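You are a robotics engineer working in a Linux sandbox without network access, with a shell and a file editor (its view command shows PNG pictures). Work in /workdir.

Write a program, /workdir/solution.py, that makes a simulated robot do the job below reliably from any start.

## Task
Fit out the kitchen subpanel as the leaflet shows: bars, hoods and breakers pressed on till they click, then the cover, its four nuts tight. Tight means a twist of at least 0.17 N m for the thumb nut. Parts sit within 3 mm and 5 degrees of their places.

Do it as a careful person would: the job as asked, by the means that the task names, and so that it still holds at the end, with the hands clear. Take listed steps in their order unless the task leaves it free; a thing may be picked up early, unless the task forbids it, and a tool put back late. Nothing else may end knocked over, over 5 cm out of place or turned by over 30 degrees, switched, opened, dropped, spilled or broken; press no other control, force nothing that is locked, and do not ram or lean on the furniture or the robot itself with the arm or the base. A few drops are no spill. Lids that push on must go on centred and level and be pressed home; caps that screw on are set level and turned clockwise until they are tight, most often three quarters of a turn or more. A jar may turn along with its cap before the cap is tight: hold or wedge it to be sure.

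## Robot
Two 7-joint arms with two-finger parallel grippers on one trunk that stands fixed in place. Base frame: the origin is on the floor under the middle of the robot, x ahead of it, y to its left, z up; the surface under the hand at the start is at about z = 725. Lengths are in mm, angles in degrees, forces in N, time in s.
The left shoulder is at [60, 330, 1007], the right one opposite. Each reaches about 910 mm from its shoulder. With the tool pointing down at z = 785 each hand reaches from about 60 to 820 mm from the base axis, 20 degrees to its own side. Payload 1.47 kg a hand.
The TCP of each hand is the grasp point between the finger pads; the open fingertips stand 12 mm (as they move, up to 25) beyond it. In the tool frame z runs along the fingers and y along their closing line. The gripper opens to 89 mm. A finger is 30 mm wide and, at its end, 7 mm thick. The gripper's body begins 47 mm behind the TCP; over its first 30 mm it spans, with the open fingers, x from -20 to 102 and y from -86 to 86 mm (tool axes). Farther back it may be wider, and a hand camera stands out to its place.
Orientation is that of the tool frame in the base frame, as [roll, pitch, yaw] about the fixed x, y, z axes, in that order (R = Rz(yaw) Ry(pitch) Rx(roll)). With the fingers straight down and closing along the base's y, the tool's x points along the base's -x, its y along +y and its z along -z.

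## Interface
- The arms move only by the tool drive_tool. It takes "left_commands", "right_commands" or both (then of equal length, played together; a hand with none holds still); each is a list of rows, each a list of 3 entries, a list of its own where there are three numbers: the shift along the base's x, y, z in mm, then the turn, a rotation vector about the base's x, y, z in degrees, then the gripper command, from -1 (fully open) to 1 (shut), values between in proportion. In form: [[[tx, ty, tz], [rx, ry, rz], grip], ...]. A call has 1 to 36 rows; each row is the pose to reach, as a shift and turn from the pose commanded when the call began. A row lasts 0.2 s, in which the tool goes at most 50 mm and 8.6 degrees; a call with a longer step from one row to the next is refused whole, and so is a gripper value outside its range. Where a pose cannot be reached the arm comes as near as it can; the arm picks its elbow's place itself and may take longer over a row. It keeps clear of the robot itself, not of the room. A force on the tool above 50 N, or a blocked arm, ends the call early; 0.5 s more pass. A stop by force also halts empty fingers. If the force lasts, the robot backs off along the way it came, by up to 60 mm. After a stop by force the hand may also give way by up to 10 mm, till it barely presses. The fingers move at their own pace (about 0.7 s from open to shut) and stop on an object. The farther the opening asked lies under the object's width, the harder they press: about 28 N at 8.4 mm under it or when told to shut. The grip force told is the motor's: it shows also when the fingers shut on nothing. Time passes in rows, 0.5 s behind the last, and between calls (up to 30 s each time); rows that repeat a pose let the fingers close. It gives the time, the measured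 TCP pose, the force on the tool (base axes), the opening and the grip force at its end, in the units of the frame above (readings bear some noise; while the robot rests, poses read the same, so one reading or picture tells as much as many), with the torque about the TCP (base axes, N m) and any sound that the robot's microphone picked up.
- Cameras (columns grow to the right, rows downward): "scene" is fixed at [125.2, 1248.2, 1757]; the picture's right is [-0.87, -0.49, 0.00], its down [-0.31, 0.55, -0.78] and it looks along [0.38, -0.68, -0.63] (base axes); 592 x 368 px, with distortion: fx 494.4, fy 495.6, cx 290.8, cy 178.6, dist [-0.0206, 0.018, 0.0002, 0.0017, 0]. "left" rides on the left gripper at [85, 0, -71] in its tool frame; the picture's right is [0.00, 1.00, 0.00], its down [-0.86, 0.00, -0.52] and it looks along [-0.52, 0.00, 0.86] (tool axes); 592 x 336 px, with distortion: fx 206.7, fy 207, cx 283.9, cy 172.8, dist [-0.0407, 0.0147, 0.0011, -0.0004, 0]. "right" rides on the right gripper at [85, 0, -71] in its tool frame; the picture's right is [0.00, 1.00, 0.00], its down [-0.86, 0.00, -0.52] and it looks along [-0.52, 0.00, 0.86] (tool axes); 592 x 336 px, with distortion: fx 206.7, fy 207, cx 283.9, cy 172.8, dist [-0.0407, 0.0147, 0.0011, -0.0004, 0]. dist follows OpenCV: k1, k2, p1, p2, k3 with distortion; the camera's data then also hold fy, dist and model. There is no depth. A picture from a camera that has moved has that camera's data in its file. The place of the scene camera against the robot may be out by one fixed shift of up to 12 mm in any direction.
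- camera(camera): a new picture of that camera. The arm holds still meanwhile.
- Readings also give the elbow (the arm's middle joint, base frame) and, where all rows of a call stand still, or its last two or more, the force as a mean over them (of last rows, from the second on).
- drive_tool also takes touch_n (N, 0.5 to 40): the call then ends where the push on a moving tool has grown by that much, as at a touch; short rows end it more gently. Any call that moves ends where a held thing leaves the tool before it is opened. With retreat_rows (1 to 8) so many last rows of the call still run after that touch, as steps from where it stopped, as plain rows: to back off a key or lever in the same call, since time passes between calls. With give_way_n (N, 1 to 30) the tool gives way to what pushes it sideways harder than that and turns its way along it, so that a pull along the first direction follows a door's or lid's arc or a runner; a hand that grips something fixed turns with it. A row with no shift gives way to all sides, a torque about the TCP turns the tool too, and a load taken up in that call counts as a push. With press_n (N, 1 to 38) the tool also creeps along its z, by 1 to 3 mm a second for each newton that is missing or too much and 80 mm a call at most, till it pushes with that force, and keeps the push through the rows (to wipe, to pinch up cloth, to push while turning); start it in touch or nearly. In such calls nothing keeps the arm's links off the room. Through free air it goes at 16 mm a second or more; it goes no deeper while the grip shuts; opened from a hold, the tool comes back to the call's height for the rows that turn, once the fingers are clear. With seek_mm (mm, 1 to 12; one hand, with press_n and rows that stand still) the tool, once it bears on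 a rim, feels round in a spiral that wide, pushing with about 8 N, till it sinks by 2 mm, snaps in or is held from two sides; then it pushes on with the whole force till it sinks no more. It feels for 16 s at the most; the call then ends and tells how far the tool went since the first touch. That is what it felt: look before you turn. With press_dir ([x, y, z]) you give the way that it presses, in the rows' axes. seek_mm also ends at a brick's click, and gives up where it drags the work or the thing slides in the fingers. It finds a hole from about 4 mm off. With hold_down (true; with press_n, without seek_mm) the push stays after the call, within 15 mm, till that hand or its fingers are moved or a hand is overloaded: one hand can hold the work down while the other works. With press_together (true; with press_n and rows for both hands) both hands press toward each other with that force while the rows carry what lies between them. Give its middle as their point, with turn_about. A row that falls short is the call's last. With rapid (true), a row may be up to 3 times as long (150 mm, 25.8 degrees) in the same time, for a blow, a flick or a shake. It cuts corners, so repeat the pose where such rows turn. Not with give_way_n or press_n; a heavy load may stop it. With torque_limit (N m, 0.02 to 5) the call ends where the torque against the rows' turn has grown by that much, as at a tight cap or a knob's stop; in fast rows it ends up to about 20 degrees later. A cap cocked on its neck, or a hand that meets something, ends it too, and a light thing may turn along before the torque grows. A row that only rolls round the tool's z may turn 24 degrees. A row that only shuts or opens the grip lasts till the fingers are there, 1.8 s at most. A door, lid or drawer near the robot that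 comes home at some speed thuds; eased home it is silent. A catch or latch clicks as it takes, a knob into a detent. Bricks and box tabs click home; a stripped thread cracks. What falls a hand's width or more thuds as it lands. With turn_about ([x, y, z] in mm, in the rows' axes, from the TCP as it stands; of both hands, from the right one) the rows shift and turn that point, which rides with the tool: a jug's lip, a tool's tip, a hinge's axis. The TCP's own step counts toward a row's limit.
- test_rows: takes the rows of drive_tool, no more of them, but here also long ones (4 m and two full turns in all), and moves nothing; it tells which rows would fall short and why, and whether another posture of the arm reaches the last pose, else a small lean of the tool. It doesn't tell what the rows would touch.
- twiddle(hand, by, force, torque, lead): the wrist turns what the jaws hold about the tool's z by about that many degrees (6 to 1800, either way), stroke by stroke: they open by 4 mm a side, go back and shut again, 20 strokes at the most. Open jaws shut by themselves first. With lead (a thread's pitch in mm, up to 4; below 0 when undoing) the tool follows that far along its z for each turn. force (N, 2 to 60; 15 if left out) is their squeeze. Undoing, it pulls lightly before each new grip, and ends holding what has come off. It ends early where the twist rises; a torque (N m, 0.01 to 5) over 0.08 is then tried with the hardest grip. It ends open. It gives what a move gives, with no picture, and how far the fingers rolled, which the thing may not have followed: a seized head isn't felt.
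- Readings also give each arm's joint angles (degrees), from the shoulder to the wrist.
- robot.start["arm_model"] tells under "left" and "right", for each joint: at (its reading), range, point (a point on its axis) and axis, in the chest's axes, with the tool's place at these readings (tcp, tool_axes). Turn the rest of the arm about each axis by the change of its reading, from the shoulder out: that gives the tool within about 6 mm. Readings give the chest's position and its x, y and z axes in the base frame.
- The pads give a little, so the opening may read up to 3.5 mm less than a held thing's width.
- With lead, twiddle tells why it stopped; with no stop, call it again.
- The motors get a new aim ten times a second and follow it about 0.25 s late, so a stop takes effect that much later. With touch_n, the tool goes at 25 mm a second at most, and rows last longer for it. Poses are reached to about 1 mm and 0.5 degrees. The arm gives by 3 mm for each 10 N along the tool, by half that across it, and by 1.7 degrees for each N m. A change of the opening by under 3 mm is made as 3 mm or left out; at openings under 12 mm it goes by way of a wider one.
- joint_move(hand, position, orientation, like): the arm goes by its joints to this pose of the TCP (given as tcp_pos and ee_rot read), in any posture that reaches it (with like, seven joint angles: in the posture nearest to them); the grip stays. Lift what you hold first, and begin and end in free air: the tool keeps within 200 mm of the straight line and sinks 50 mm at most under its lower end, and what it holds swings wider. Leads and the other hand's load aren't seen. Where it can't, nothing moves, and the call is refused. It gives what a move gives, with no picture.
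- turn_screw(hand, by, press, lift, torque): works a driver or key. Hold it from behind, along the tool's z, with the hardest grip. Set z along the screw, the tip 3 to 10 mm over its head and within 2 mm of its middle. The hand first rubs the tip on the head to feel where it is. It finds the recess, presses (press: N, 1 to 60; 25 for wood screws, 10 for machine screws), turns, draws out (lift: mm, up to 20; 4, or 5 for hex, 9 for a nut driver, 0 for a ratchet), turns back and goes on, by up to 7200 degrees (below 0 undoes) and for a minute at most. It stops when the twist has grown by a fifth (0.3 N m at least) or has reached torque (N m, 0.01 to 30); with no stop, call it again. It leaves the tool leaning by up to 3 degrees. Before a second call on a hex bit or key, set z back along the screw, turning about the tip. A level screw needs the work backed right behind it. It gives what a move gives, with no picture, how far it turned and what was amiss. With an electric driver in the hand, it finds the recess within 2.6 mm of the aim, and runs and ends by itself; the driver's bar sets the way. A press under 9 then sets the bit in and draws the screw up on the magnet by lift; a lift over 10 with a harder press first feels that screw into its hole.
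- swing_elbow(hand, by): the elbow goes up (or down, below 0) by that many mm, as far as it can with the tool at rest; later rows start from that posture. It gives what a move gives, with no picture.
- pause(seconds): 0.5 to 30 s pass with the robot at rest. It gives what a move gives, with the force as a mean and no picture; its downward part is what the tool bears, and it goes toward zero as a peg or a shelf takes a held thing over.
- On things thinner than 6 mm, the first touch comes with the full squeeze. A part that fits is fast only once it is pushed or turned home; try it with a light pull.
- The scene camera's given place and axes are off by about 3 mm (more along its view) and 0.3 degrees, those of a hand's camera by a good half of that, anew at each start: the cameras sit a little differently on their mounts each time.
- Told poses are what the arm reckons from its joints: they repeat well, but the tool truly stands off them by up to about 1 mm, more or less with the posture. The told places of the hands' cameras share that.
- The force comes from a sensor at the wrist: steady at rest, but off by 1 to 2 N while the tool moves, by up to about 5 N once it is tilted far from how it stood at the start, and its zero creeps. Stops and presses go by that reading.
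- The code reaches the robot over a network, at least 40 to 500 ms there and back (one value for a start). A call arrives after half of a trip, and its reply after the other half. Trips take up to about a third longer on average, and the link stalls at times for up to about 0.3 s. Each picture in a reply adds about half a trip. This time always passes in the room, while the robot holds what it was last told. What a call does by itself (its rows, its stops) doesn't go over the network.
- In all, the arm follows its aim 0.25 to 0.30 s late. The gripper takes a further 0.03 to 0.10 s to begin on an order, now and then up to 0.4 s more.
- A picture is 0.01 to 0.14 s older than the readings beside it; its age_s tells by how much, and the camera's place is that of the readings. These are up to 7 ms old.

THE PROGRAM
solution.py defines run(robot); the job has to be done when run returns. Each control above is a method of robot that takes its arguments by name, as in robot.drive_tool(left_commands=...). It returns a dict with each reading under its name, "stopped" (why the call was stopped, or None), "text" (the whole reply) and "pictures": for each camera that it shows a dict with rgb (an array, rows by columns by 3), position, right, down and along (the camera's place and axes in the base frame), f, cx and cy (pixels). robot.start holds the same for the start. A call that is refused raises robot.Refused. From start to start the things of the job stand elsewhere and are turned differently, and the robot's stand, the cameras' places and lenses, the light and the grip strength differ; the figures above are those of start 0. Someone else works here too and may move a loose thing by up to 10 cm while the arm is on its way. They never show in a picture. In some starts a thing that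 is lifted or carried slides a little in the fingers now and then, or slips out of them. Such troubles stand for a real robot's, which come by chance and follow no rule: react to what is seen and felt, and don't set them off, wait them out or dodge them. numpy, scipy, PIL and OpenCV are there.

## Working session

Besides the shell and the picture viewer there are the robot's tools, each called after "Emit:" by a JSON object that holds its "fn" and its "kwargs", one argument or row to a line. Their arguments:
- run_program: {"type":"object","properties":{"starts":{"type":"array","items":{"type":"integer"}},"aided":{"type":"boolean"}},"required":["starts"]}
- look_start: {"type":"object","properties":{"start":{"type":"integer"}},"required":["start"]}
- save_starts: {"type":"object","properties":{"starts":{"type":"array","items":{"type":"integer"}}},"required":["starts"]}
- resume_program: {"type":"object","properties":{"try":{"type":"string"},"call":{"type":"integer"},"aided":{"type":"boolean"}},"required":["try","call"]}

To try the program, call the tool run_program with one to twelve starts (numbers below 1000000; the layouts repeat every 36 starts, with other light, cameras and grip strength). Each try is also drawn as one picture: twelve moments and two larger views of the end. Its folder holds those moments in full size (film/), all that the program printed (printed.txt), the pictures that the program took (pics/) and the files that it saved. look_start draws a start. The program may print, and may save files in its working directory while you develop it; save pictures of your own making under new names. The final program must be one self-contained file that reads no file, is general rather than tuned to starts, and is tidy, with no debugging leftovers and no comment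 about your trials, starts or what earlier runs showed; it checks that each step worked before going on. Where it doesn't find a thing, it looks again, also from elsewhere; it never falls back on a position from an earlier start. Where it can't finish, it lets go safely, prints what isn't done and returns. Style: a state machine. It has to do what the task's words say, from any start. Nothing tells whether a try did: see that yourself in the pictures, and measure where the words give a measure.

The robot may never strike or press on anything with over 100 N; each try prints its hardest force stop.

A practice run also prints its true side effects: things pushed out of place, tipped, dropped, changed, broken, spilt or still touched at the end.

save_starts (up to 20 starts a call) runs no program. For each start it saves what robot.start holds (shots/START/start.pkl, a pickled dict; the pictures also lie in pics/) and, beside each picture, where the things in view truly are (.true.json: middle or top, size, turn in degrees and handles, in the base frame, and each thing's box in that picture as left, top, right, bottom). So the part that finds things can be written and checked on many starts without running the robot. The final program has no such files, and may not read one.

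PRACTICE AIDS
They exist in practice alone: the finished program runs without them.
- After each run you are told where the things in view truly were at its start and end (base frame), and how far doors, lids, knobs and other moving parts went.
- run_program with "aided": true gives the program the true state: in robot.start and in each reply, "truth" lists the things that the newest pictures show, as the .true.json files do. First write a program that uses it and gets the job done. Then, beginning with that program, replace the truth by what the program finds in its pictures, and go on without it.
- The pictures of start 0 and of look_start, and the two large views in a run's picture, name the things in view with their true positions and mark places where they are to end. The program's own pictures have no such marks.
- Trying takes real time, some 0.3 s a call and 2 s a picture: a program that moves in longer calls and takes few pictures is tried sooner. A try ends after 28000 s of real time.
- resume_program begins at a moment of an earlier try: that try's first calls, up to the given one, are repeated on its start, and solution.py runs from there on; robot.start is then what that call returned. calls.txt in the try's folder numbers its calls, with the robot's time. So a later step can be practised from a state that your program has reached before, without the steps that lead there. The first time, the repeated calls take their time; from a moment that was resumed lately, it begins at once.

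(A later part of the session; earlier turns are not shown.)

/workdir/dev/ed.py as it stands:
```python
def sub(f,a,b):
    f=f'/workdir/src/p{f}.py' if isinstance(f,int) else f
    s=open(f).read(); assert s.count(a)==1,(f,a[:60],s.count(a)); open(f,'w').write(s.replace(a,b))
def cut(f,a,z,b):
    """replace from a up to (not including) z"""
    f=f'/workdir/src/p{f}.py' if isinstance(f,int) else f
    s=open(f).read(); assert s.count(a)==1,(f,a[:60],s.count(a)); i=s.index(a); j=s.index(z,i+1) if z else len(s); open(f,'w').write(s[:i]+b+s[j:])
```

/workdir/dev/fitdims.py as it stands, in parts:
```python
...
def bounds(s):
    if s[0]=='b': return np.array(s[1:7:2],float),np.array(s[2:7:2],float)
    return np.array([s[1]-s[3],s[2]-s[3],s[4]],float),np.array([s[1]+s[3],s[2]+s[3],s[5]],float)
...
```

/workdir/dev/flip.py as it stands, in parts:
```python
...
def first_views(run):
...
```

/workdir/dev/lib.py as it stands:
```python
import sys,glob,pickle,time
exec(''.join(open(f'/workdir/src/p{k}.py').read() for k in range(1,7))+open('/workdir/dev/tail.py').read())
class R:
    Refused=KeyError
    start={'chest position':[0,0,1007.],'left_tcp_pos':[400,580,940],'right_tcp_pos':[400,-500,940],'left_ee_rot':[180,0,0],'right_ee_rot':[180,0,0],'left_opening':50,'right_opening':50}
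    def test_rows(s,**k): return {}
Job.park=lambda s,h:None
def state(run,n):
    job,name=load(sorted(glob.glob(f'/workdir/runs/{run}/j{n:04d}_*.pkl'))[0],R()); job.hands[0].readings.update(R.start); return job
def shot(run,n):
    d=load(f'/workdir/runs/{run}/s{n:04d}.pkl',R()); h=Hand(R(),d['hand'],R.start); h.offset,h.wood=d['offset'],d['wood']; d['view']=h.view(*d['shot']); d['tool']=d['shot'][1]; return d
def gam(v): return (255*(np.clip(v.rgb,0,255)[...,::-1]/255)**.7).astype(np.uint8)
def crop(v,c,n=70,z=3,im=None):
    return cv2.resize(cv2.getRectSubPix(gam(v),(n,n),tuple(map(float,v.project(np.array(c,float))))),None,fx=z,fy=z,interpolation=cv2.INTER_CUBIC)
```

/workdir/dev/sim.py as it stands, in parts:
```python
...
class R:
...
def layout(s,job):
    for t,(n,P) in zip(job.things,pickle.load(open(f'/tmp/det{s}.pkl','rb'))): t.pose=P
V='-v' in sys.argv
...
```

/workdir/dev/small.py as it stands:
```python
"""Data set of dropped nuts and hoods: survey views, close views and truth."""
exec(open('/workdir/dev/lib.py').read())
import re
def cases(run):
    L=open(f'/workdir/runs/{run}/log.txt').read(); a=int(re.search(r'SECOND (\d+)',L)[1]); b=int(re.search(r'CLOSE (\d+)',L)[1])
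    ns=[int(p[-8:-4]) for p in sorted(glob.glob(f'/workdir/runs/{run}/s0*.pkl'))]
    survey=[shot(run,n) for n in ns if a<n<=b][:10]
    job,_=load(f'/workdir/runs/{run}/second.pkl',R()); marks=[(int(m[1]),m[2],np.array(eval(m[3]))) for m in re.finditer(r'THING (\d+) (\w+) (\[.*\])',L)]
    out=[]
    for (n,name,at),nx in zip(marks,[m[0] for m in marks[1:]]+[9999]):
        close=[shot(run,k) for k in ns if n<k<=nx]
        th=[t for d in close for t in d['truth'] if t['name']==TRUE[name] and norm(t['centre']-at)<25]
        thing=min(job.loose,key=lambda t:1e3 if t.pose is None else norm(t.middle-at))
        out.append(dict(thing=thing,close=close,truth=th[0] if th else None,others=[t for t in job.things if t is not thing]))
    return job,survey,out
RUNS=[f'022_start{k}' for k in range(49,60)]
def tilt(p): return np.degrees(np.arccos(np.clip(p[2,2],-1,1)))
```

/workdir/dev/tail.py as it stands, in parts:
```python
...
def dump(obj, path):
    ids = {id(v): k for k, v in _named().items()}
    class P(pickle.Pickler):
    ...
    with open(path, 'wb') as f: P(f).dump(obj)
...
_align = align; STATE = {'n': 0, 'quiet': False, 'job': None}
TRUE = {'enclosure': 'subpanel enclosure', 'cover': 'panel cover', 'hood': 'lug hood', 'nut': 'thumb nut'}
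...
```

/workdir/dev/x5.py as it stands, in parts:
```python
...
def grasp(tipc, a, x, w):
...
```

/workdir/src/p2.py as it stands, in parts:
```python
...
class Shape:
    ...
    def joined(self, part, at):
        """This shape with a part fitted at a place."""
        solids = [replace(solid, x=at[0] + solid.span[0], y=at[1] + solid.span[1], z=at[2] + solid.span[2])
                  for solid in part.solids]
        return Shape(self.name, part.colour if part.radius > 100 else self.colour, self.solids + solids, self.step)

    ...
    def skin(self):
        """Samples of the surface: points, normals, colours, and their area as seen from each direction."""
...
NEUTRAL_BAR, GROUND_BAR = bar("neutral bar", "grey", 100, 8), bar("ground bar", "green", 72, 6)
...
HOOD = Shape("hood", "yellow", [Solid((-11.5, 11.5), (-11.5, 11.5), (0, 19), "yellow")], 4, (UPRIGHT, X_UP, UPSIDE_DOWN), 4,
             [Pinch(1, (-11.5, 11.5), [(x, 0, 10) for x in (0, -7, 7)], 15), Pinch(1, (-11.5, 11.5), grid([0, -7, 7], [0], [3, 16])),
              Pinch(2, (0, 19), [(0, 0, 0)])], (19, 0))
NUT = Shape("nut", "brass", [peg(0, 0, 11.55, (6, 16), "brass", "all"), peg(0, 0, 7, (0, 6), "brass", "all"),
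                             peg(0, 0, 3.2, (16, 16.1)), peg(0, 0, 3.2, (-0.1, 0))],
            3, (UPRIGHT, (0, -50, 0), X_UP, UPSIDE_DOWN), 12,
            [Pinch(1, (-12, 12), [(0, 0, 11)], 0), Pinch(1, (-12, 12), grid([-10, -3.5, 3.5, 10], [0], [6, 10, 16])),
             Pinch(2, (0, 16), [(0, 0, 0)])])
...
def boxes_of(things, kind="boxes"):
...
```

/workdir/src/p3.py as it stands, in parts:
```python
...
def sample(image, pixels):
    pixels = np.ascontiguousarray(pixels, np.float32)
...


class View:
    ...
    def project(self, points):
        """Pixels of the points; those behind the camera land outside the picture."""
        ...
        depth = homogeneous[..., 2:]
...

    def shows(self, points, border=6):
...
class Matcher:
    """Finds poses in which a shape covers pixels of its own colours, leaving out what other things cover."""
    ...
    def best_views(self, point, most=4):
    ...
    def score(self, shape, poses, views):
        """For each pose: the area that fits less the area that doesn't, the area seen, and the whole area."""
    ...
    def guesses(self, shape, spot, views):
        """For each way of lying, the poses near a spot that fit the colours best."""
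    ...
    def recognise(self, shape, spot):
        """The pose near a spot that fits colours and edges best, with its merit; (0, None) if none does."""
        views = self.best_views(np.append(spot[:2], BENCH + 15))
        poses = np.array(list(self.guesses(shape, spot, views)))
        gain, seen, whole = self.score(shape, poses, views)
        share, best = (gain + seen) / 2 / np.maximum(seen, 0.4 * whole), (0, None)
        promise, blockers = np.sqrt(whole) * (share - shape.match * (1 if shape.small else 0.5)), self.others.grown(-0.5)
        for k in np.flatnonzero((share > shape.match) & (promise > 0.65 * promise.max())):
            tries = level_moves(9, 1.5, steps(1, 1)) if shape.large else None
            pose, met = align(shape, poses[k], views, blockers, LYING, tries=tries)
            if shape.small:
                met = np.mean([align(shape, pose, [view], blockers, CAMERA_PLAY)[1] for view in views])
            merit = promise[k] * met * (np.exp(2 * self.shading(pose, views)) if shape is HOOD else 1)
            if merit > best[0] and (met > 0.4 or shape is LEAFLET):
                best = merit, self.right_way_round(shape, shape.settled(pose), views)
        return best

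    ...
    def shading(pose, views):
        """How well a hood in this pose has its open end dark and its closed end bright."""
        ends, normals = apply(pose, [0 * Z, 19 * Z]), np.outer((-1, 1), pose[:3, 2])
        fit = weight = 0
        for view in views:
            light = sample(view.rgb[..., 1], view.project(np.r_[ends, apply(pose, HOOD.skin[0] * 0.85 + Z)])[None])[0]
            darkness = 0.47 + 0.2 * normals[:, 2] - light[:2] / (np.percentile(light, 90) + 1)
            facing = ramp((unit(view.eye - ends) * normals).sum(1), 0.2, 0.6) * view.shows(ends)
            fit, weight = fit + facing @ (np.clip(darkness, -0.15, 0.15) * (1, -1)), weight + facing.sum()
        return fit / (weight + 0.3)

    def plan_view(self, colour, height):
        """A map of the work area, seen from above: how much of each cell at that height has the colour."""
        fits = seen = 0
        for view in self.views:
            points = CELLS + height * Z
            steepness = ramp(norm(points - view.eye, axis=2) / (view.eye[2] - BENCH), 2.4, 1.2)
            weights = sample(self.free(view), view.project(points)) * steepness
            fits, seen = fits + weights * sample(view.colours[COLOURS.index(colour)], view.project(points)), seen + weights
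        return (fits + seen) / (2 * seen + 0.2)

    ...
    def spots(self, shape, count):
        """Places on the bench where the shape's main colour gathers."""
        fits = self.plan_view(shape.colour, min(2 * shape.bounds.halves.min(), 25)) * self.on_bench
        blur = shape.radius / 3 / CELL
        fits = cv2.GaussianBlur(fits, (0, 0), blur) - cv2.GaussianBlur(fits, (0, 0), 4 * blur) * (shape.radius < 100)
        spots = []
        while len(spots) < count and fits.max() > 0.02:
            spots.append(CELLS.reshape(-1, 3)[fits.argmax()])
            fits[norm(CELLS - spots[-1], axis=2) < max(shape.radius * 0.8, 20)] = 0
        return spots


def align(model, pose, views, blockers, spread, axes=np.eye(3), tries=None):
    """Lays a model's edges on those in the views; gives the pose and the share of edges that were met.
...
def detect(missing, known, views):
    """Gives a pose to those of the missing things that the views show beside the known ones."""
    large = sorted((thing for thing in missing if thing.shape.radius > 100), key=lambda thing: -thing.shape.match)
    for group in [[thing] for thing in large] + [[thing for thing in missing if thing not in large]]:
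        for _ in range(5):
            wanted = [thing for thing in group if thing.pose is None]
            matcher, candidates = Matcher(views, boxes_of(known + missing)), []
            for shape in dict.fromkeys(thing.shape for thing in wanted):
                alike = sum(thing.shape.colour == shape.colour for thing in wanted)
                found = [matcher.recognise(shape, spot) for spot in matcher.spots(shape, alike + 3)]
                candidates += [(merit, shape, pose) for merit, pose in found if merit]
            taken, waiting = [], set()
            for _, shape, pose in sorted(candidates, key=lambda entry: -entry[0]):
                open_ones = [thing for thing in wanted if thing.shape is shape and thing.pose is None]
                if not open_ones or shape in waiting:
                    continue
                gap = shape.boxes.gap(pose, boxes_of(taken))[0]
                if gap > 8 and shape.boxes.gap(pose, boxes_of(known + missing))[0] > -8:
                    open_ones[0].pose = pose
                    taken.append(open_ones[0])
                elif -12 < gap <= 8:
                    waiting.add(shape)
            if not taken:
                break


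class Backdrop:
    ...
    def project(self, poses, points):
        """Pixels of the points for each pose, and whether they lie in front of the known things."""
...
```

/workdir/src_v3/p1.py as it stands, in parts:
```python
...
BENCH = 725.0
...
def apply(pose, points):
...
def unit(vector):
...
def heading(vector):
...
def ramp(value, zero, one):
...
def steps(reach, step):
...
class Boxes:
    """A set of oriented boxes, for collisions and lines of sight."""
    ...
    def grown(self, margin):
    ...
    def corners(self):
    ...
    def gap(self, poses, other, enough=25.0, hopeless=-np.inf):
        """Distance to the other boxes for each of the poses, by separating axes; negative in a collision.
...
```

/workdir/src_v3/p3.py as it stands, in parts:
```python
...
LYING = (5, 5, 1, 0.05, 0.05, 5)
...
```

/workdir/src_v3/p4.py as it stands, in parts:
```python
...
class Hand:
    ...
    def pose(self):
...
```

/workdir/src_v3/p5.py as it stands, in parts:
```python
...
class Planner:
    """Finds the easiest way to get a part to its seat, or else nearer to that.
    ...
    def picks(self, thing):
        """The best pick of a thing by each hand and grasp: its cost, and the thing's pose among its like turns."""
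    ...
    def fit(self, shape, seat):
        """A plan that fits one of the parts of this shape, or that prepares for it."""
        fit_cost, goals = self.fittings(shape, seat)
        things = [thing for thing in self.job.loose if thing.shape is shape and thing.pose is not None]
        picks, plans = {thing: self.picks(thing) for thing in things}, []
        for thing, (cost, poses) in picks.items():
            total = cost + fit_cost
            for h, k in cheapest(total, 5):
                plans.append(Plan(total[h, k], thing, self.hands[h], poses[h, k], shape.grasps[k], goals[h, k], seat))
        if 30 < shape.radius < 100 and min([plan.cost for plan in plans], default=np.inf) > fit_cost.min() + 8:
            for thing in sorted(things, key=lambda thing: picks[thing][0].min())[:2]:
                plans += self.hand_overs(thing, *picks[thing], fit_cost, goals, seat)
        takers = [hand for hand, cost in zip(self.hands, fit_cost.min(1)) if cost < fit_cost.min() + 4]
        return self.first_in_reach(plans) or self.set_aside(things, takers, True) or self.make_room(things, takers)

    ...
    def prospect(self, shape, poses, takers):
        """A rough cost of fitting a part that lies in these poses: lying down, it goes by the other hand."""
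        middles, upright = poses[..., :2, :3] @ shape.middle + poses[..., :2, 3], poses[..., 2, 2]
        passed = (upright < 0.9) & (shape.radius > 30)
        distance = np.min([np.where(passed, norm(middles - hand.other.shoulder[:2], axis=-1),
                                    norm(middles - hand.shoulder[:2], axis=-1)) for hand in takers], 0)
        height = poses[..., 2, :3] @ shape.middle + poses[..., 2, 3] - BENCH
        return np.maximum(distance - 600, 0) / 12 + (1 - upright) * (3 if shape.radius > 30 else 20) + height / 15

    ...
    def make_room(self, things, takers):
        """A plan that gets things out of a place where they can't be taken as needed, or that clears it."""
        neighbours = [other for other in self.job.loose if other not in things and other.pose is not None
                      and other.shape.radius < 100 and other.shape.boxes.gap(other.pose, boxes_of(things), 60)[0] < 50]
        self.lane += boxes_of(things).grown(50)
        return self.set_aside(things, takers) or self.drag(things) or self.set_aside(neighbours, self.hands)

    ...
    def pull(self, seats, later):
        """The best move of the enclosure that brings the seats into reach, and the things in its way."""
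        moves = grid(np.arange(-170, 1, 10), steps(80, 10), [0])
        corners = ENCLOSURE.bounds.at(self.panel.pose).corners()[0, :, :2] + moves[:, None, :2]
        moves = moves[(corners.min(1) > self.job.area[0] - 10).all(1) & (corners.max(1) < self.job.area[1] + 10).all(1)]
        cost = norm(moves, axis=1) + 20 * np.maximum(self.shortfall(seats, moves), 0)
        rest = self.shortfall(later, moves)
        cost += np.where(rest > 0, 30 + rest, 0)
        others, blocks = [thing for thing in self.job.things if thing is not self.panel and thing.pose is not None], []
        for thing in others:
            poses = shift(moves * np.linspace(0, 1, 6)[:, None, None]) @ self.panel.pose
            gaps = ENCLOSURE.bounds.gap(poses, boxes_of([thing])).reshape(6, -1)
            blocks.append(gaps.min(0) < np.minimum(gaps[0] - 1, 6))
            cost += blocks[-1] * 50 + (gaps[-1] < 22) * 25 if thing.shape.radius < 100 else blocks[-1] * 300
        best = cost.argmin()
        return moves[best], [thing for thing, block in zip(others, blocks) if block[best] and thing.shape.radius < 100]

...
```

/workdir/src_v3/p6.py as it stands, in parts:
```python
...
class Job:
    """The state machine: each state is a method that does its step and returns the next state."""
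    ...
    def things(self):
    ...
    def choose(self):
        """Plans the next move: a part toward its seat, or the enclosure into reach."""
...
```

View /workdir/v/t.png

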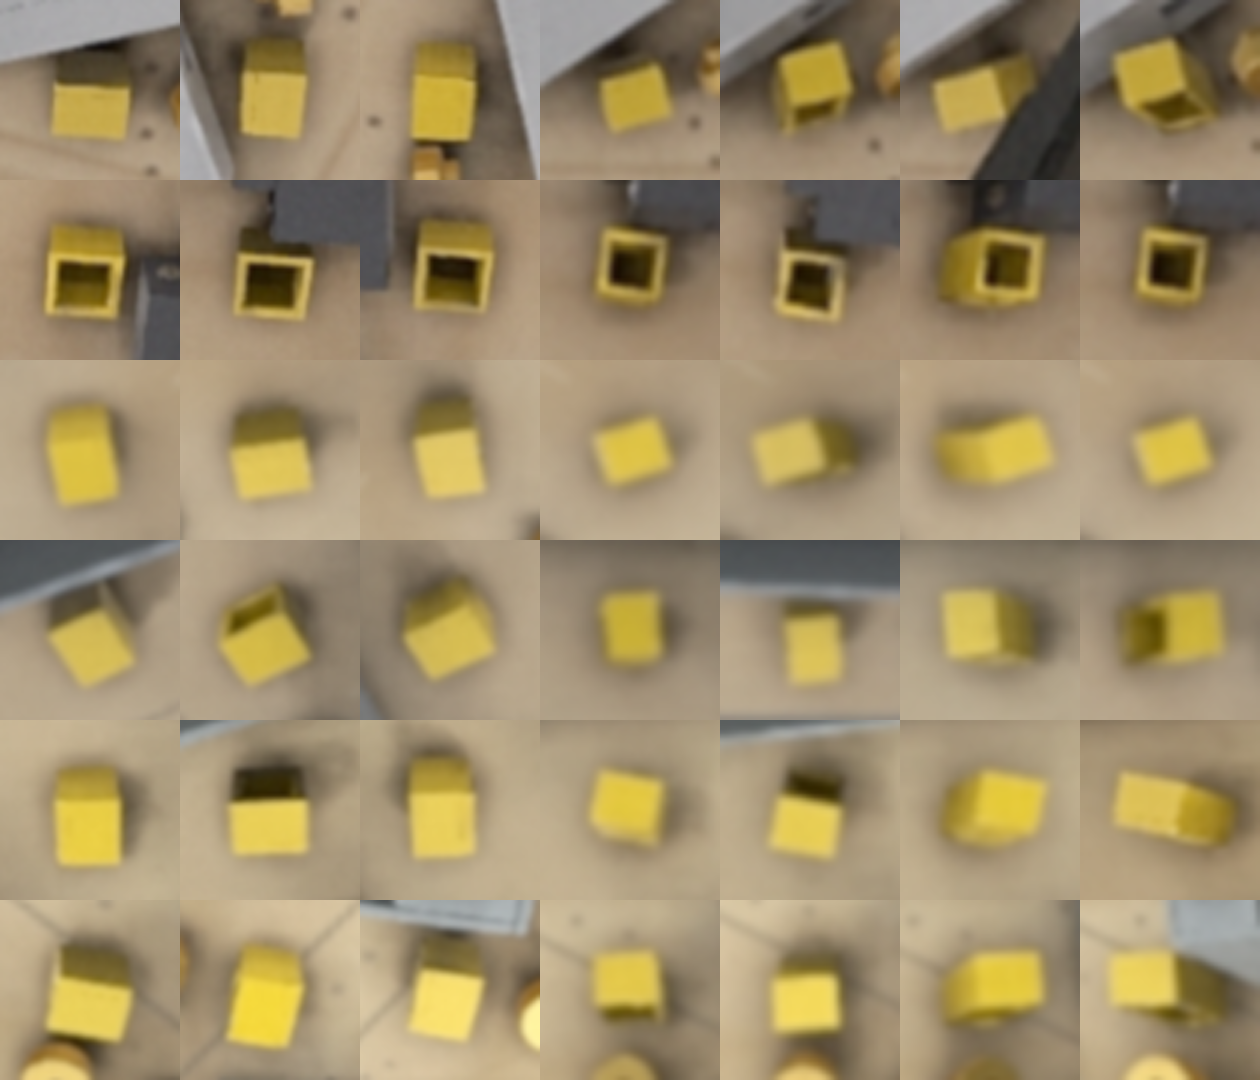

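```bash
cd /workdir && export OMP_NUM_THREADS=1 OPENBLAS_NUM_THREADS=1; PYTHONPATH=dev python3 - <<'EOF'
from ed import *
cut(3,'''        """How well a hood in this pose has its open end dark''','''    def plan_view''','''        """How well a hood in this pose has its open end dark and its other faces bright."""
        outward = np.r_[-np.eye(3)[::-1], np.eye(3)]
        faces, normals = apply(pose, HOOD.middle + outward * HOOD.bounds.halves), outward @ pose[:3, :3].T
        fit = weight = 0
        for view in views:
            light = sample(view.rgb[..., 1], view.project(np.r_[faces, apply(pose, HOOD.skin[0] * 0.85 + Z)])[None])[0]
            darkness = 0.45 + 0.2 * normals[:, 2] - light[:6] / (np.percentile(light, 90) + 1)
            facing = ramp((unit(view.eye - faces) * normals).sum(1), 0.2, 0.6) * view.shows(faces)
            fit += facing @ (np.clip(darkness, -0.15, 0.15) * np.where(outward[:, 2] < 0, 1, -1))
            weight += facing.sum()
        return fit / (weight + 0.3)

''')
sub(3,'np.exp(2 * self.shading(pose, views))','np.exp(4 * self.shading(pose, views))')
sub(2,"part.colour if part.radius > 100 else","part.colour if part.large else")
sub(3,"* (shape.radius < 100)","* (not shape.large)")
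sub(3,"if thing.shape.radius > 100), key","if thing.shape.large), key")
sub(5,"if 30 < shape.radius < 100 and min(","if not (shape.small or shape.large) and min(")
sub(5,"(shape.radius > 30)\n","(not shape.small)\n")
sub(5,"(3 if shape.radius > 30 else 20)","(20 if shape.small else 3)")
sub(5,"and other.shape.radius < 100 and","and not other.shape.large and")
sub(5,"cost += blocks[-1] * 50 + (gaps[-1] < 22) * 25 if thing.shape.radius < 100 else blocks[-1] * 300","cost += blocks[-1] * 300 if thing.shape.large else blocks[-1] * 50 + (gaps[-1] < 22) * 25")
sub(5,"if block[best] and thing.shape.radius < 100]","if block[best] and not thing.shape.large]")
EOF
cat > /tmp/t.py <<'EOF'
exec(open('/workdir/dev/small.py').read())
for run in RUNS[int(sys.argv[1])::2]:
    job,survey,cs=cases(run); out=[]
    for c in cs:
        t=c['truth']; S=c['thing'].shape; spot=c['thing'].middle
        if S is not HOOD: continue
        def rec(ds):
            me,p=Matcher([d['view'] for d in ds],boxes_of(c['others'])).recognise(S,spot)
            return p
        ps=[rec(survey),rec(c['close'])]
        f=lambda p:'None' if p is None else f"{tilt(p):.0f}{'@%.0f'%heading(p[:3,2]) if abs(p[2,2])<.5 else ''}"
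        out.append(f"{S.name[0]}{t['tilt'] if t else '?'}: "+' '.join(map(f,ps)))
    print(run[-2:],' | '.join(out),flush=True)
EOF
(python3 /tmp/t.py 0 > /tmp/a.txt 2>&1 & python3 /tmp/t.py 1 > /tmp/b.txt 2>&1; wait); cat /tmp/a.txt /tmp/b.txt
(python3 dev/det36.py $(seq 0 17) > /tmp/a.txt 2>&1 & python3 dev/det36.py $(seq 18 35) > /tmp/b.txt 2>&1; wait); cat /tmp/a.txt /tmp/b.txt | tr '\n' ';'
```

```text
49 h90: 90@16 90@-162 | h180: 180 180
51 h90: 90@-172 90@-171 | h90: 90@133 90@133
53 h90: 90@16 90@-163 | h90: 90@-84 90@-85
55 h?: 0 0 | h?: 180 180
57 h90: 90@169 90@162 | h90: 90@73 90@72
59 h?: 180 180 | h?: 180 180
50 h0: 0 0 | h90: 90@-163 90@-158
52 h90: 90@96 90@92 | h180: 180 180
54 h0: 0 0 | h90: 90@103 90@102
56 h180: 180 180 | h0: 0 0
58 h90: 90@169 90@177 | h90: 90@3 90@-176
0 11s worst 1.5 ;1 12s worst 1.4 ;2 12s worst 3.4 ;3 12s worst 1.2 ;4 13s worst 2.0 ;5 13s worst 1.5 ;6 11s worst 4.0 ;7 12s worst 2.0 ;8 11s worst 1.4 REST hood [1, 0, 0];9 11s worst 3.0 ;10 11s worst 3.7 ;11 12s worst 2.3 ;12 10s worst 1.6 ;13 11s worst 2.6 ;14 11s worst 2.4 ;15 12s worst 1.4 ;16 11s worst 3.0 ;17 11s worst 1.7 OFF neutral bar 6.0;18 12s worst 2.1 ;19 11s worst 1.7 ;20 11s worst 1.5 ;21 11s worst 2.5 ;22 12s worst 1.5 ;23 11s worst 1.6 ;24 13s worst 1.7 ;25 11s worst 2.6 ;26 12s worst 2.5 ;27 11s worst 2.3 ;28 11s worst 0.0 ;29 11s worst 0.0 ;30 10s worst 0.0 ;31 11s worst 0.0 ;32 12s worst 0.0 ;33 11s worst 0.0 ;34 12s worst 0.0 ;35 11s worst 0.0 ;
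```

```bash
cd /workdir && export OMP_NUM_THREADS=1 OPENBLAS_NUM_THREADS=1; cat > /tmp/t.py <<'EOF'
exec(open('/workdir/dev/det36.py').read().split("if __name__=='__main__':\n  for k")[0])
def tilt(p): return np.degrees(np.arccos(np.clip(p[2,2],-1,1)))
def table(S,spot,views,others):
    m=Matcher(views,boxes_of(others)); vs=m.best_views(np.append(spot[:2],BENCH+15)); poses=np.array(list(m.guesses(S,spot,vs)))
    g,s,w=m.score(S,poses,vs); share=(g+s)/2/np.maximum(s,.4*w); out=[]
    for p,sh,ww in zip(poses,share,w):
        q,met=_align(S,p,vs,m.others.grown(-.5),LYING)
        each=np.mean([_align(S,q,[v],m.others.grown(-.5),CAMERA_PLAY)[1] for v in vs])
        out.append(f"{tilt(p):.0f}@{heading(q[:3,1]):.0f} {apply(q,S.middle)} m{met*100:.0f} e{each*100:.0f} s{sh*100:.0f} w{ww**.5:.0f} d{m.shading(q,vs)*100:.0f}")
    return '\n   '.join(out),vs
rows=[]
for k,S in ((8,HOOD),(17,NEUTRAL_BAR)):
    job,views,ds=first_views(RUNS[k]); detect([job.panel], [], views); detect(job.things[1:], [job.panel], views)
    print([(t['centre'],t['tilt'],t['yaw']) for t in ds[7]['truth'] if t['name']==TRUE.get(S.name,S.name)])
    for t in job.loose:
        if t.shape is S:
            a,vs=table(S,t.middle,views,[o for o in job.things if o is not t]); print(k,t.middle,t.pose[2,:3],'\n  ',a); rows.append(np.hstack([crop(v,t.middle,80,3) for v in (vs*4)[:4]]))
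cv2.imwrite('/workdir/v/t.png',np.vstack(rows))
EOF
python3 /tmp/t.py
```

```text
[([514.0, 355.0, 734.0], 0, -91.0), ([434.0, 498.0, 734.0], 0, 27.0)]
8 [434.9 497.6 736.5] [1. 0. 0.] 
   0@117 [434.7 498.3 734.4] m80 e80 s92 w26 d9
   90@-153 [434.8 497.6 735. ] m57 e67 s93 w26 d7
   90@27 [434.8 497.6 735. ] m57 e67 s93 w26 d13
   180@-153 [434.7 498.3 734.4] m80 e80 s92 w26 d-10
   180@27 [434.7 498.3 734.4] m80 e80 s92 w26 d-10
8 [514.6 355.6 734.5] [0. 0. 1.] 
   0@90 [514.6 355.6 734.7] m67 e65 s91 w26 d8
   90@-180 [514.2 355.7 734.9] m56 e60 s91 w26 d5
   90@0 [514.2 355.7 734.9] m56 e60 s91 w26 d10
   180@-90 [514.6 355.6 734.7] m67 e65 s91 w26 d-10
   180@90 [514.6 355.6 734.7] m67 e65 s91 w26 d-10
[([481.0, -67.0, 734.0], 90, 47.0)]
17 [476.9 -62.6 734. ] [0. 1. 0.] 
   0@137 [478.7 -63.5 736.9] m38 e44 s93 w38 d13
   0@-43 [478.9 -63.7 737.3] m35 e44 s93 w38 d13
   90@120 [482.  -66.6 733.4] m50 e64 s97 w45 d11
   90@26 [477.  -62.5 731.9] m53 e49 s92 w44 d10
```

View /workdir/v/t.png

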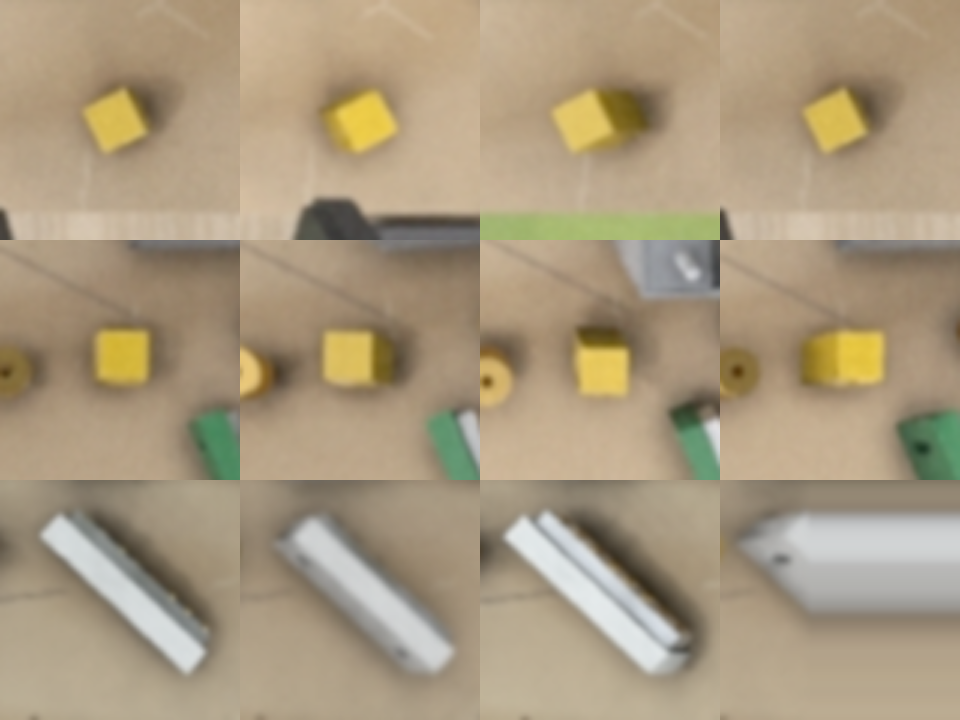

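```bash
cd /workdir && export OMP_NUM_THREADS=1 OPENBLAS_NUM_THREADS=1; PYTHONPATH=dev python3 - <<'EOF'
from ed import *
sub(3,'''            if shape.small:
                met = np.mean([align(shape, pose, [view], blockers, CAMERA_PLAY)[1] for view in views])
''','''            if met > 0.2 and not shape.large:
                met = 0.3 * met + 0.7 * np.mean([align(shape, pose, [view], blockers, CAMERA_PLAY)[1] for view in views])
''')
sub(3,'''        promise, blockers = np.sqrt(whole) * (share - shape.match * (1 if shape.small else 0.5)), self.others.grown(-0.5)
''','''        promise = np.sqrt(whole) * (share - min(shape.match, 0.65 if shape is NUT else 0.35))
        blockers = self.others.grown(-0.5)
''')
sub(3,'''0.2, 0.6) * view.shows(faces)
''','''0.2, 0.6) * view.shows(faces) * (0.15 + normals[:, 2])
''')
sub(3,'np.exp(4 * self.shading(pose, views))','np.exp(2 * self.shading(pose, views))')
EOF
cat > dev/tsm.py <<'EOF'
exec(open('/workdir/dev/small.py').read())
for run in RUNS[int(sys.argv[1])::2]:
    job,survey,cs=cases(run); out=[]
    for c in cs:
        t=c['truth']; S=c['thing'].shape; spot=c['thing'].middle
        def rec(ds):
            me,p=Matcher([d['view'] for d in ds],boxes_of(c['others'])).recognise(S,spot)
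            return p
        ps=[rec(survey),rec(c['close'])]
        f=lambda p:'None' if p is None else f"{tilt(p):.0f}{'@%.0f'%heading(p[:3,2]) if abs(p[2,2])<.9 else ''}"
        ok=all(p is not None for p in ps) and ps[0][:3,2]@ps[1][:3,2]>.9 and (not t or abs(tilt(ps[0])-t['tilt'])<5)
        out.append('.' if ok else f"{S.name[0]}{t['tilt'] if t else '?'}: "+' '.join(map(f,ps)))
    print(run[-2:],' | '.join(out),flush=True)
EOF
(python3 dev/tsm.py 0 > /tmp/a.txt 2>&1 & python3 dev/tsm.py 1 > /tmp/b.txt 2>&1; wait); cat /tmp/a.txt /tmp/b.txt
(python3 dev/det36.py $(seq 0 17) > /tmp/a.txt 2>&1 & python3 dev/det36.py $(seq 18 35) > /tmp/b.txt 2>&1; wait); cat /tmp/a.txt /tmp/b.txt | tr '\n' ';'
```

```text
49 h90: 90@16 90@-162 | . | . | . | . | .
51 . | . | . | . | . | .
53 h90: 90@16 90@-163 | . | . | . | . | .
55 . | . | . | . | . | .
57 . | . | . | . | . | .
59 . | . | . | . | . | .
50 . | . | . | . | . | .
52 . | . | . | . | . | .
54 . | . | . | . | .
56 . | . | . | . | . | .
58 h90: 90@169 0 | h90: 90@3 90@-176 | . | . | . | .
0 11s worst 1.5 ;1 12s worst 1.4 ;2 12s worst 3.4 ;3 13s worst 1.2 ;4 14s worst 2.0 ;5 13s worst 1.5 ;6 11s worst 4.0 ;7 12s worst 2.0 ;8 11s worst 1.4 ;9 11s worst 3.0 ;10 12s worst 3.7 ;11 12s worst 2.3 ;12 11s worst 1.6 ;13 12s worst 2.6 ;14 13s worst 2.4 ;15 13s worst 1.4 ;16 14s worst 3.0 ;17 12s worst 1.7 ;18 12s worst 2.1 ;19 11s worst 1.7 ;20 11s worst 1.5 ;21 10s worst 2.5 ;22 12s worst 1.5 ;23 11s worst 1.6 ;24 13s worst 1.7 ;25 11s worst 2.6 ;26 11s worst 2.5 ;27 10s worst 2.3 ;28 11s worst 0.0 ;29 12s worst 0.0 ;30 11s worst 0.0 ;31 11s worst 0.0 ;32 13s worst 0.0 ;33 12s worst 0.0 ;34 13s worst 0.0 ;35 13s worst 0.0 ;
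```

```bash
cd /workdir && export OMP_NUM_THREADS=1 OPENBLAS_NUM_THREADS=1; sed -i "s#/tmp/det{s}.pkl#/workdir/lay/{s}.pkl#" dev/sim.py; sed -i "s#out.append(f\"\[{n.lower()}#out.append(f\"[{'' if p.grasp.width else 'DRAG'}{n.lower()}#" dev/sim.py
(timeout 560 python3 dev/sim.py $(seq 0 17) > /tmp/a.txt 2>&1 & timeout 560 python3 dev/sim.py $(seq 18 35) > /tmp/b.txt 2>&1; wait); cat /tmp/a.txt /tmp/b.txt
```

```text
0 11s NB>r12 GBl6 Hl4 Hl6 DB>r7 GFB>r11 GFB>r15 SB>r11 SB>r18 SB>r11 SB>r12 [nl4] [el1[-40.  50.]] Cl4 Nl7 Nl9 Nl8 [nl5] Nl7
1 8s NB>r11 [gbl10] GB>r14 Hl4 Hl5 [dbr17] DB>r7 GFB>r11 GFB>r16 SB>r11 SB>r18 SB>r11 [sbl8] SB>r11 [el1[-20.   0.]] Cl4 Nl7 Nl8 Nl7 Nl10
2 9s NB>r12 [gbl7] GB>r9 [nl4] [el1[-50.  70.]] Hl5 Hl6 DB>r8 GFB>r11 GFB>r8 SB>r11 SB>r18 SB>r11 SB>r13 [el1[-40.   0.]] Cl4 Nl9 Nl7 Nl8 Nr7
3 9s NB>r12 GB>r9 [nl4] [el1[-90. -40.]] Hl5 Hr8 DB>r8 GFB>r11 GFB>r8 SB>r11 SB>r18 SB>r11 SB>r12 Cl4 Nr8 Nl8 Nl8 Nr7
4 9s [gbl6] [el1[-40.  50.]] NBl7 [gbl18] GB>r11 Hl4 Hl5 DB>r12 GFB>r11 GFB>r9 SB>r11 SB>r18 SB>r11 [sbr12] SB>r11 [el1[-70.   0.]] Cl3 Nl7 Nl9 Nr7 Nl9
5 9s NB>r11 GB>r12 Hl4 Hl5 DB>r7 [gfbr12] GFBl8 [gfbr14] GFB>r7 SB>r10 SB>r18 SB>r11 SB>r11 [nl4] [el1[-50.  60.]] Cl4 Nl7 Nl9 Nl8 [nl6] Nl7
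6 10s [el1[-20.  30.]] NB>r12 GB>r10 Hl4 Hl6 DB>r7 GFB>r11 [gfbr12] GFB>r8 SB>r11 SB>r17 SB>r11 SB>r15 [nl4] [nl6] [nl6] [el1[-70. -10.]] Cl4 Nl7 Nl9 Nr8 Nl9
7 7s NB>r11 GB>r17 Hl4 Hl5 DB>r7 GFB>r11 [gfbl7] GFB>r8 SB>r11 SB>r18 SB>r11 SBl20 [el1[-20.  40.]] Cl4 Nl7 Nl9 Nl8 Nl9
8 8s [el1[-10.   0.]] NB>r14 GB>r13 Hl4 Hl6 DB>r7 GFB>r11 GFB>r8 SB>r11 SB>r18 SB>r11 [sbr9] SB>r11 [nl5] [el1[-60.  20.]] Cl4 Nl7 Nl9 Nr7 Nl8
9 11s [gbl4] [nbr26] [el1[-70.  10.]] NB>r12 GBl6 Hl4 Hl6 DB>r11 GFB>r10 GFB>r11 SB>r11 SB>r17 SB>r11 SB>r12 [nr4] [nl5] [er1[-30. -70.]] Cl4 Nl8 Nr10 Nr8 [nl6] Nl7
10 7s NB>r11 [gbl7] GB>r9 Hl4 Hl5 DB>r7 GFB>r11 GFB>r8 SB>r11 SB>r18 SB>r11 SB>l24 [el1[-20.  50.]] Cl4 Nl7 Nl10 Nl9 Nl8
11 7s NBl7 GBl8 Hl4 Hl14 DB>r7 GFB>r11 GFB>r9 SB>r11 SB>r18 SB>r11 [sbr12] SB>r11 [el1[-20.  10.]] Cl4 Nl8 Nl9 Nl8 Nl9
12 10s [gbl4] [er1[-20.  10.]] [DRAGnbl9] NB>r11 GBl6 Hl4 Hl6 DB>r9 GFB>r11 GFB>r9 SB>r11 SB>r18 SB>r11 SB>r11 [er1[-40. -30.]] Cl4 Nl7 Nr9 Nl8 Nl11
13 9s [el1[-20.  50.]] NBl12 [gbl6] GBl6 Hl4 Hl5 [dbr15] DB>r8 GFB>r11 GFB>r8 SB>r11 SB>r17 SB>r11 SB>r12 [el1[-70. -60.]] Cl4 Nl7 Nr10 Nl8 [nr6] Nl7
14 8s NB>r12 [gbl7] GB>r11 Hl4 Hl6 DB>r9 GFB>r11 GFB>r8 SB>r11 SB>r18 SB>r11 SB>r12 [el1[-40.  50.]] Cl4 Nl8 Nl9 Nr7 Nl9
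15 11s [el1[-50.  50.]] NB>r13 [DRAGgbl6] [gbl8] GBl6 Hl4 Hl7 DB>r7 GFB>r12 GFB>r10 SB>r11 SB>r18 SB>r12 SB>r15 [nl4] [el1[-50.  40.]] Cl4 Nl7 Nl8 Nr7 Nl9
16 8s NB>r11 GB>r18 Hl4 Hl5 DB>r7 GFB>r10 GFB>r8 SB>r11 SB>r18 SBr22 [sbr9] SB>r11 [nl4] [nr5] [el1[-50.  30.]] Cl4 Nl7 Nl10 Nl8 Nl8
17 6s NB>r12 GBl9 Hl4 Hl6 DB>r7 GFBl10 GFB>r8 SB>r10 SB>r18 SB>r13 SB>r14 [el1[-50.  10.]] Cl4 Nl7 Nl9 Nl8 Nl9
18 12s [er1[-10.  10.]] NB>r12 GB>r14 Hl4 Hl6 DB>r7 GFB>r11 GFB>r10 SB>r11 SB>r18 SB>r12 SB>r12 [nr6] [er1[-40. -20.]] Cl4 Nl7 Nr10 Nl8 Nl8
19 12s [hl4] [nr5] [nl5] [gbr14] [el1[-90.   0.]] NB>r12 GB>r15 Hl4 Hl5 DB>r8 GFB>r11 GFB>r9 SBr9 SB>r18 SB>r16 [sbr12] SB>r11 [er1[-20. -60.]] Cl4 Nl7 Nr8 Nr7 [nl6] Nl7
20 7s NB>r15 [gbl10] GB>r10 Hl4 Hl6 DB>r7 GFB>r11 GFB>r10 SB>r11 SBl19 SB>r11 SB>r11 [el1[-40.   0.]] Cl4 Nl7 Nl8 Nl7 Nl11
21 8s [el1[-50. -30.]] NB>r12 GB>l11 Hl4 Hl6 DB>r9 GFB>r10 GFB>r8 SB>r11 SB>r18 SB>r11 SB>r11 Cl4 Nl7 Nr9 Nl7 Nl8
22 8s NBl4 [gbl8] GB>r10 Hl4 Hl5 DB>r9 GFB>r11 GFB>r8 SB>r11 SB>r18 SB>r26 [sbl9] SB>r11 [el1[-60.   0.]] Cl3 Nl8 Nl11 Nr7 [nr6] Nl7
23 9s [nl5] [gbl7] [el1[-40.  20.]] NBl7 [gbl10] GB>r12 Hl4 Hl5 DB>r8 GFB>r10 GFB>r8 SB>r11 SB>r18 SB>r13 [sbr12] SB>r11 [el1[-60. -30.]] Cl4 Nl7 Nr9 Nl8 Nl11
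24 9s [el1[-20.   0.]] [nbl19] NBl5 [gbl8] GB>r10 Hl4 Hl6 DB>r7 [DRAGgfbl10] GFBl23 [DRAGgfbr17] GFBl20 SB>r11 SB>r17 SB>r11 SB>r16 [el1[-50.   0.]] Cl6 Nl7 Nl9 Nl8 Nl9
25 7s NB>r11 GBl9 Hl4 Hl7 DB>r7 GFB>r11 GFB>r10 SB>r11 SB>r18 SB>r12 SB>r17 [el1[-30.  30.]] Cl4 Nl7 Nl9 Nl8 Nl8
26 7s NB>r11 GB>r13 Hl4 Hl5 DB>r7 GFB>r12 GFB>r8 SB>r10 SB>r18 SB>r11 SB>r11 [nl4] [el1[-80. -20.]] Cl4 Nl8 Nl10 Nl8 Nl10
27 9s NB>r11 GB>r15 [el1[-30.  10.]] Hl4 Hl6 DB>r7 GFB>r11 GFB>r17 SB>r11 SB>r17 SB>r11 SB>r11 [nl4] [nr6] [el1[-40.   0.]] Cl5 Nl9 Nl7 Nl7 Nl8
28 11s [nl4] [nr5] [nl5] [hl5] [el1[-90. -20.]] NB>r13 GB>l10 Hl4 Hl5 DB>r8 GFB>r11 GFB>l19 SBr8 SB>r18 SB>r12 SB>r13 [el1[-10. -10.]] Cl4 Nl7 Nr9 Nr8 [nr11] Nl7
29 7s [er1[-10.  10.]] NB>r11 GB>l19 Hl4 Hl6 DB>r8 GFB>r11 GFB>r14 SB>r10 SB>r18 SB>r14 FAIL no way to go on with the single breaker
30 8s NB>r12 GB>r11 Hl4 Hl5 DB>r8 GFB>r11 GFB>r9 SB>r11 SB>r18 SB>r11 SB>r12 [el1[-40.  20.]] Cl4 Nl7 Nl9 Nr7 Nl10
31 8s [el1[-10.  40.]] NB>r11 GB>r12 Hl4 Hl5 DB>r10 GFB>r11 GFB>r12 SB>r11 SB>r18 SB>r11 SB>r11 [nl4] [el1[-70.   0.]] Cl3 Nl7 Nl8 Nr7 Nl8
32 6s NB>r14 [gbl10] GB>r10 Hl4 Hl6 DB>r7 GFB>r11 GFB>r8 SBl8 SB>r17 SB>r11 SB>r17 Cl4 Nl7 Nl10 Nl8 Nl10
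33 9s [el1[ 0. 40.]] NB>r11 GBl10 Hl4 [hr2] Hl5 DB>r7 GFB>r11 [gfbr9] GFB>r8 SB>r11 SB>r18 SB>r11 SB>r15 [nr4] [el1[-60.  10.]] Cl4 Nl8 Nl9 Nl9 [nr5] Nl7
34 9s [el1[-10.  30.]] NBl6 GB>r15 Hl5 Hl6 [dbr12] DB>r7 GFB>r11 GFB>r8 SB>r10 SB>r18 SB>r11 SB>r11 [el1[-50.  60.]] Cl4 Nl7 Nl9 Nl9 [nl6] Nl7
35 8s [er1[-30.  20.]] NB>r12 GB>r11 Hl4 Hl5 DB>r7 GFB>r11 GFB>r8 SB>r11 SB>r18 SB>r14 SB>r16 [er1[-40. -50.]] Cl3 Nl7 Nr10 Nr8 [nl6] Nl7
```

```bash
cd /workdir && export OMP_NUM_THREADS=1 OPENBLAS_NUM_THREADS=1; cat > dev/stuck.py <<'EOF'
"""Runs the dry run up to a stuck point and keeps the job there."""
exec(open('/workdir/dev/sim.py').read().split("if __name__")[0])
def advance(job,p):
    if p.seat:
        job.loose.remove(p.thing); job.panel.shape=job.panel.shape.joined(p.thing.shape,p.seat); job.steps[0].remove((p.thing.shape,p.seat)); job.steps=[x for x in job.steps if x]; job.plans=0
    else: p.thing.pose=p.goal
def stuck(s):
    job=Job(R()); layout(s,job); c=boxes_of([job.panel,*job.loose]).corners().reshape(-1,3)[:,:2]; job.area=np.array([c.min(0),c.max(0)])
    while job.steps:
        try: job.choose()
        except Setback: return job
        if not job.plan.grasp.width: return job
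        advance(job,job.plan)
def plot(job,extra=Boxes(),k=0.7):
    im=np.full((int(700*k),int(1300*k),3),255,np.uint8); px=lambda P:np.c_[(850-P[:,1])*k,(1050-P[:,0])*k].round().astype(np.int32)
    for B,col in [(boxes_of([t]),(0,0,0)) for t in job.things]+[(extra,(0,0,255))]:
        for c in B.corners(): cv2.polylines(im,[cv2.convexHull(px(c))],True,col,1)
    for h in job.hands: cv2.circle(im,tuple(px(h.shoulder[None])[0]),int(700*k),(255,0,0),1)
    return im
EOF
cat > /tmp/t.py <<'EOF'
exec(open('/workdir/dev/stuck.py').read())
ims=[]
for s in (12,15,24,29):
    job=stuck(s); ims.append(plot(job)); dump((job,'choose'),f'/tmp/stuck{s}.pkl')
    shape=job.steps[0][0][0]
    for t in job.loose:
        if t.shape is shape:
            P=Planner(job); a=P.picks(t)[0].min(1); t.astray=True; b=P.picks(t)[0].min(1); t.astray=False
            print(s,shape.name,t.middle,t.pose[2,:3],'regular',a,'makeshift',b,'gaps',[(o.shape.name,round(g)) for o in job.things if o is not t for g in [shape.boxes.gap(t.pose,boxes_of([o]),60)[0]] if g<50])
cv2.imwrite('/workdir/v/t.png',np.vstack([np.hstack(ims[:2]),np.hstack(ims[2:])]))
EOF
python3 /tmp/t.py
```

```text
12 neutral bar [521.4  20.3 734. ] [0. 1. 0.] regular [inf inf] makeshift [inf inf] gaps [('enclosure', 8), ('nut', 21)]
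15 ground bar [554.9 209.7 735.5] [0. 0. 1.] regular [inf inf] makeshift [6.6 7.6] gaps [('enclosure', 7), ('hood', 20)]
24 ground fault breaker [810.3  75.3 737.3] [1. 0. 0.] regular [inf inf] makeshift [ 6.6 15.1] gaps [('ground fault breaker', 29)]
24 ground fault breaker [800.4 -29.2 737.4] [1. 0. 0.] regular [inf inf] makeshift [10.6  7.9] gaps [('ground fault breaker', 29), ('single breaker', 49), ('single breaker', 0)]
29 single breaker [ 894.9 -200.   737.4] [1. 0. 0.] regular [inf inf] makeshift [inf 9.1] gaps [('leaflet', 35)]
```

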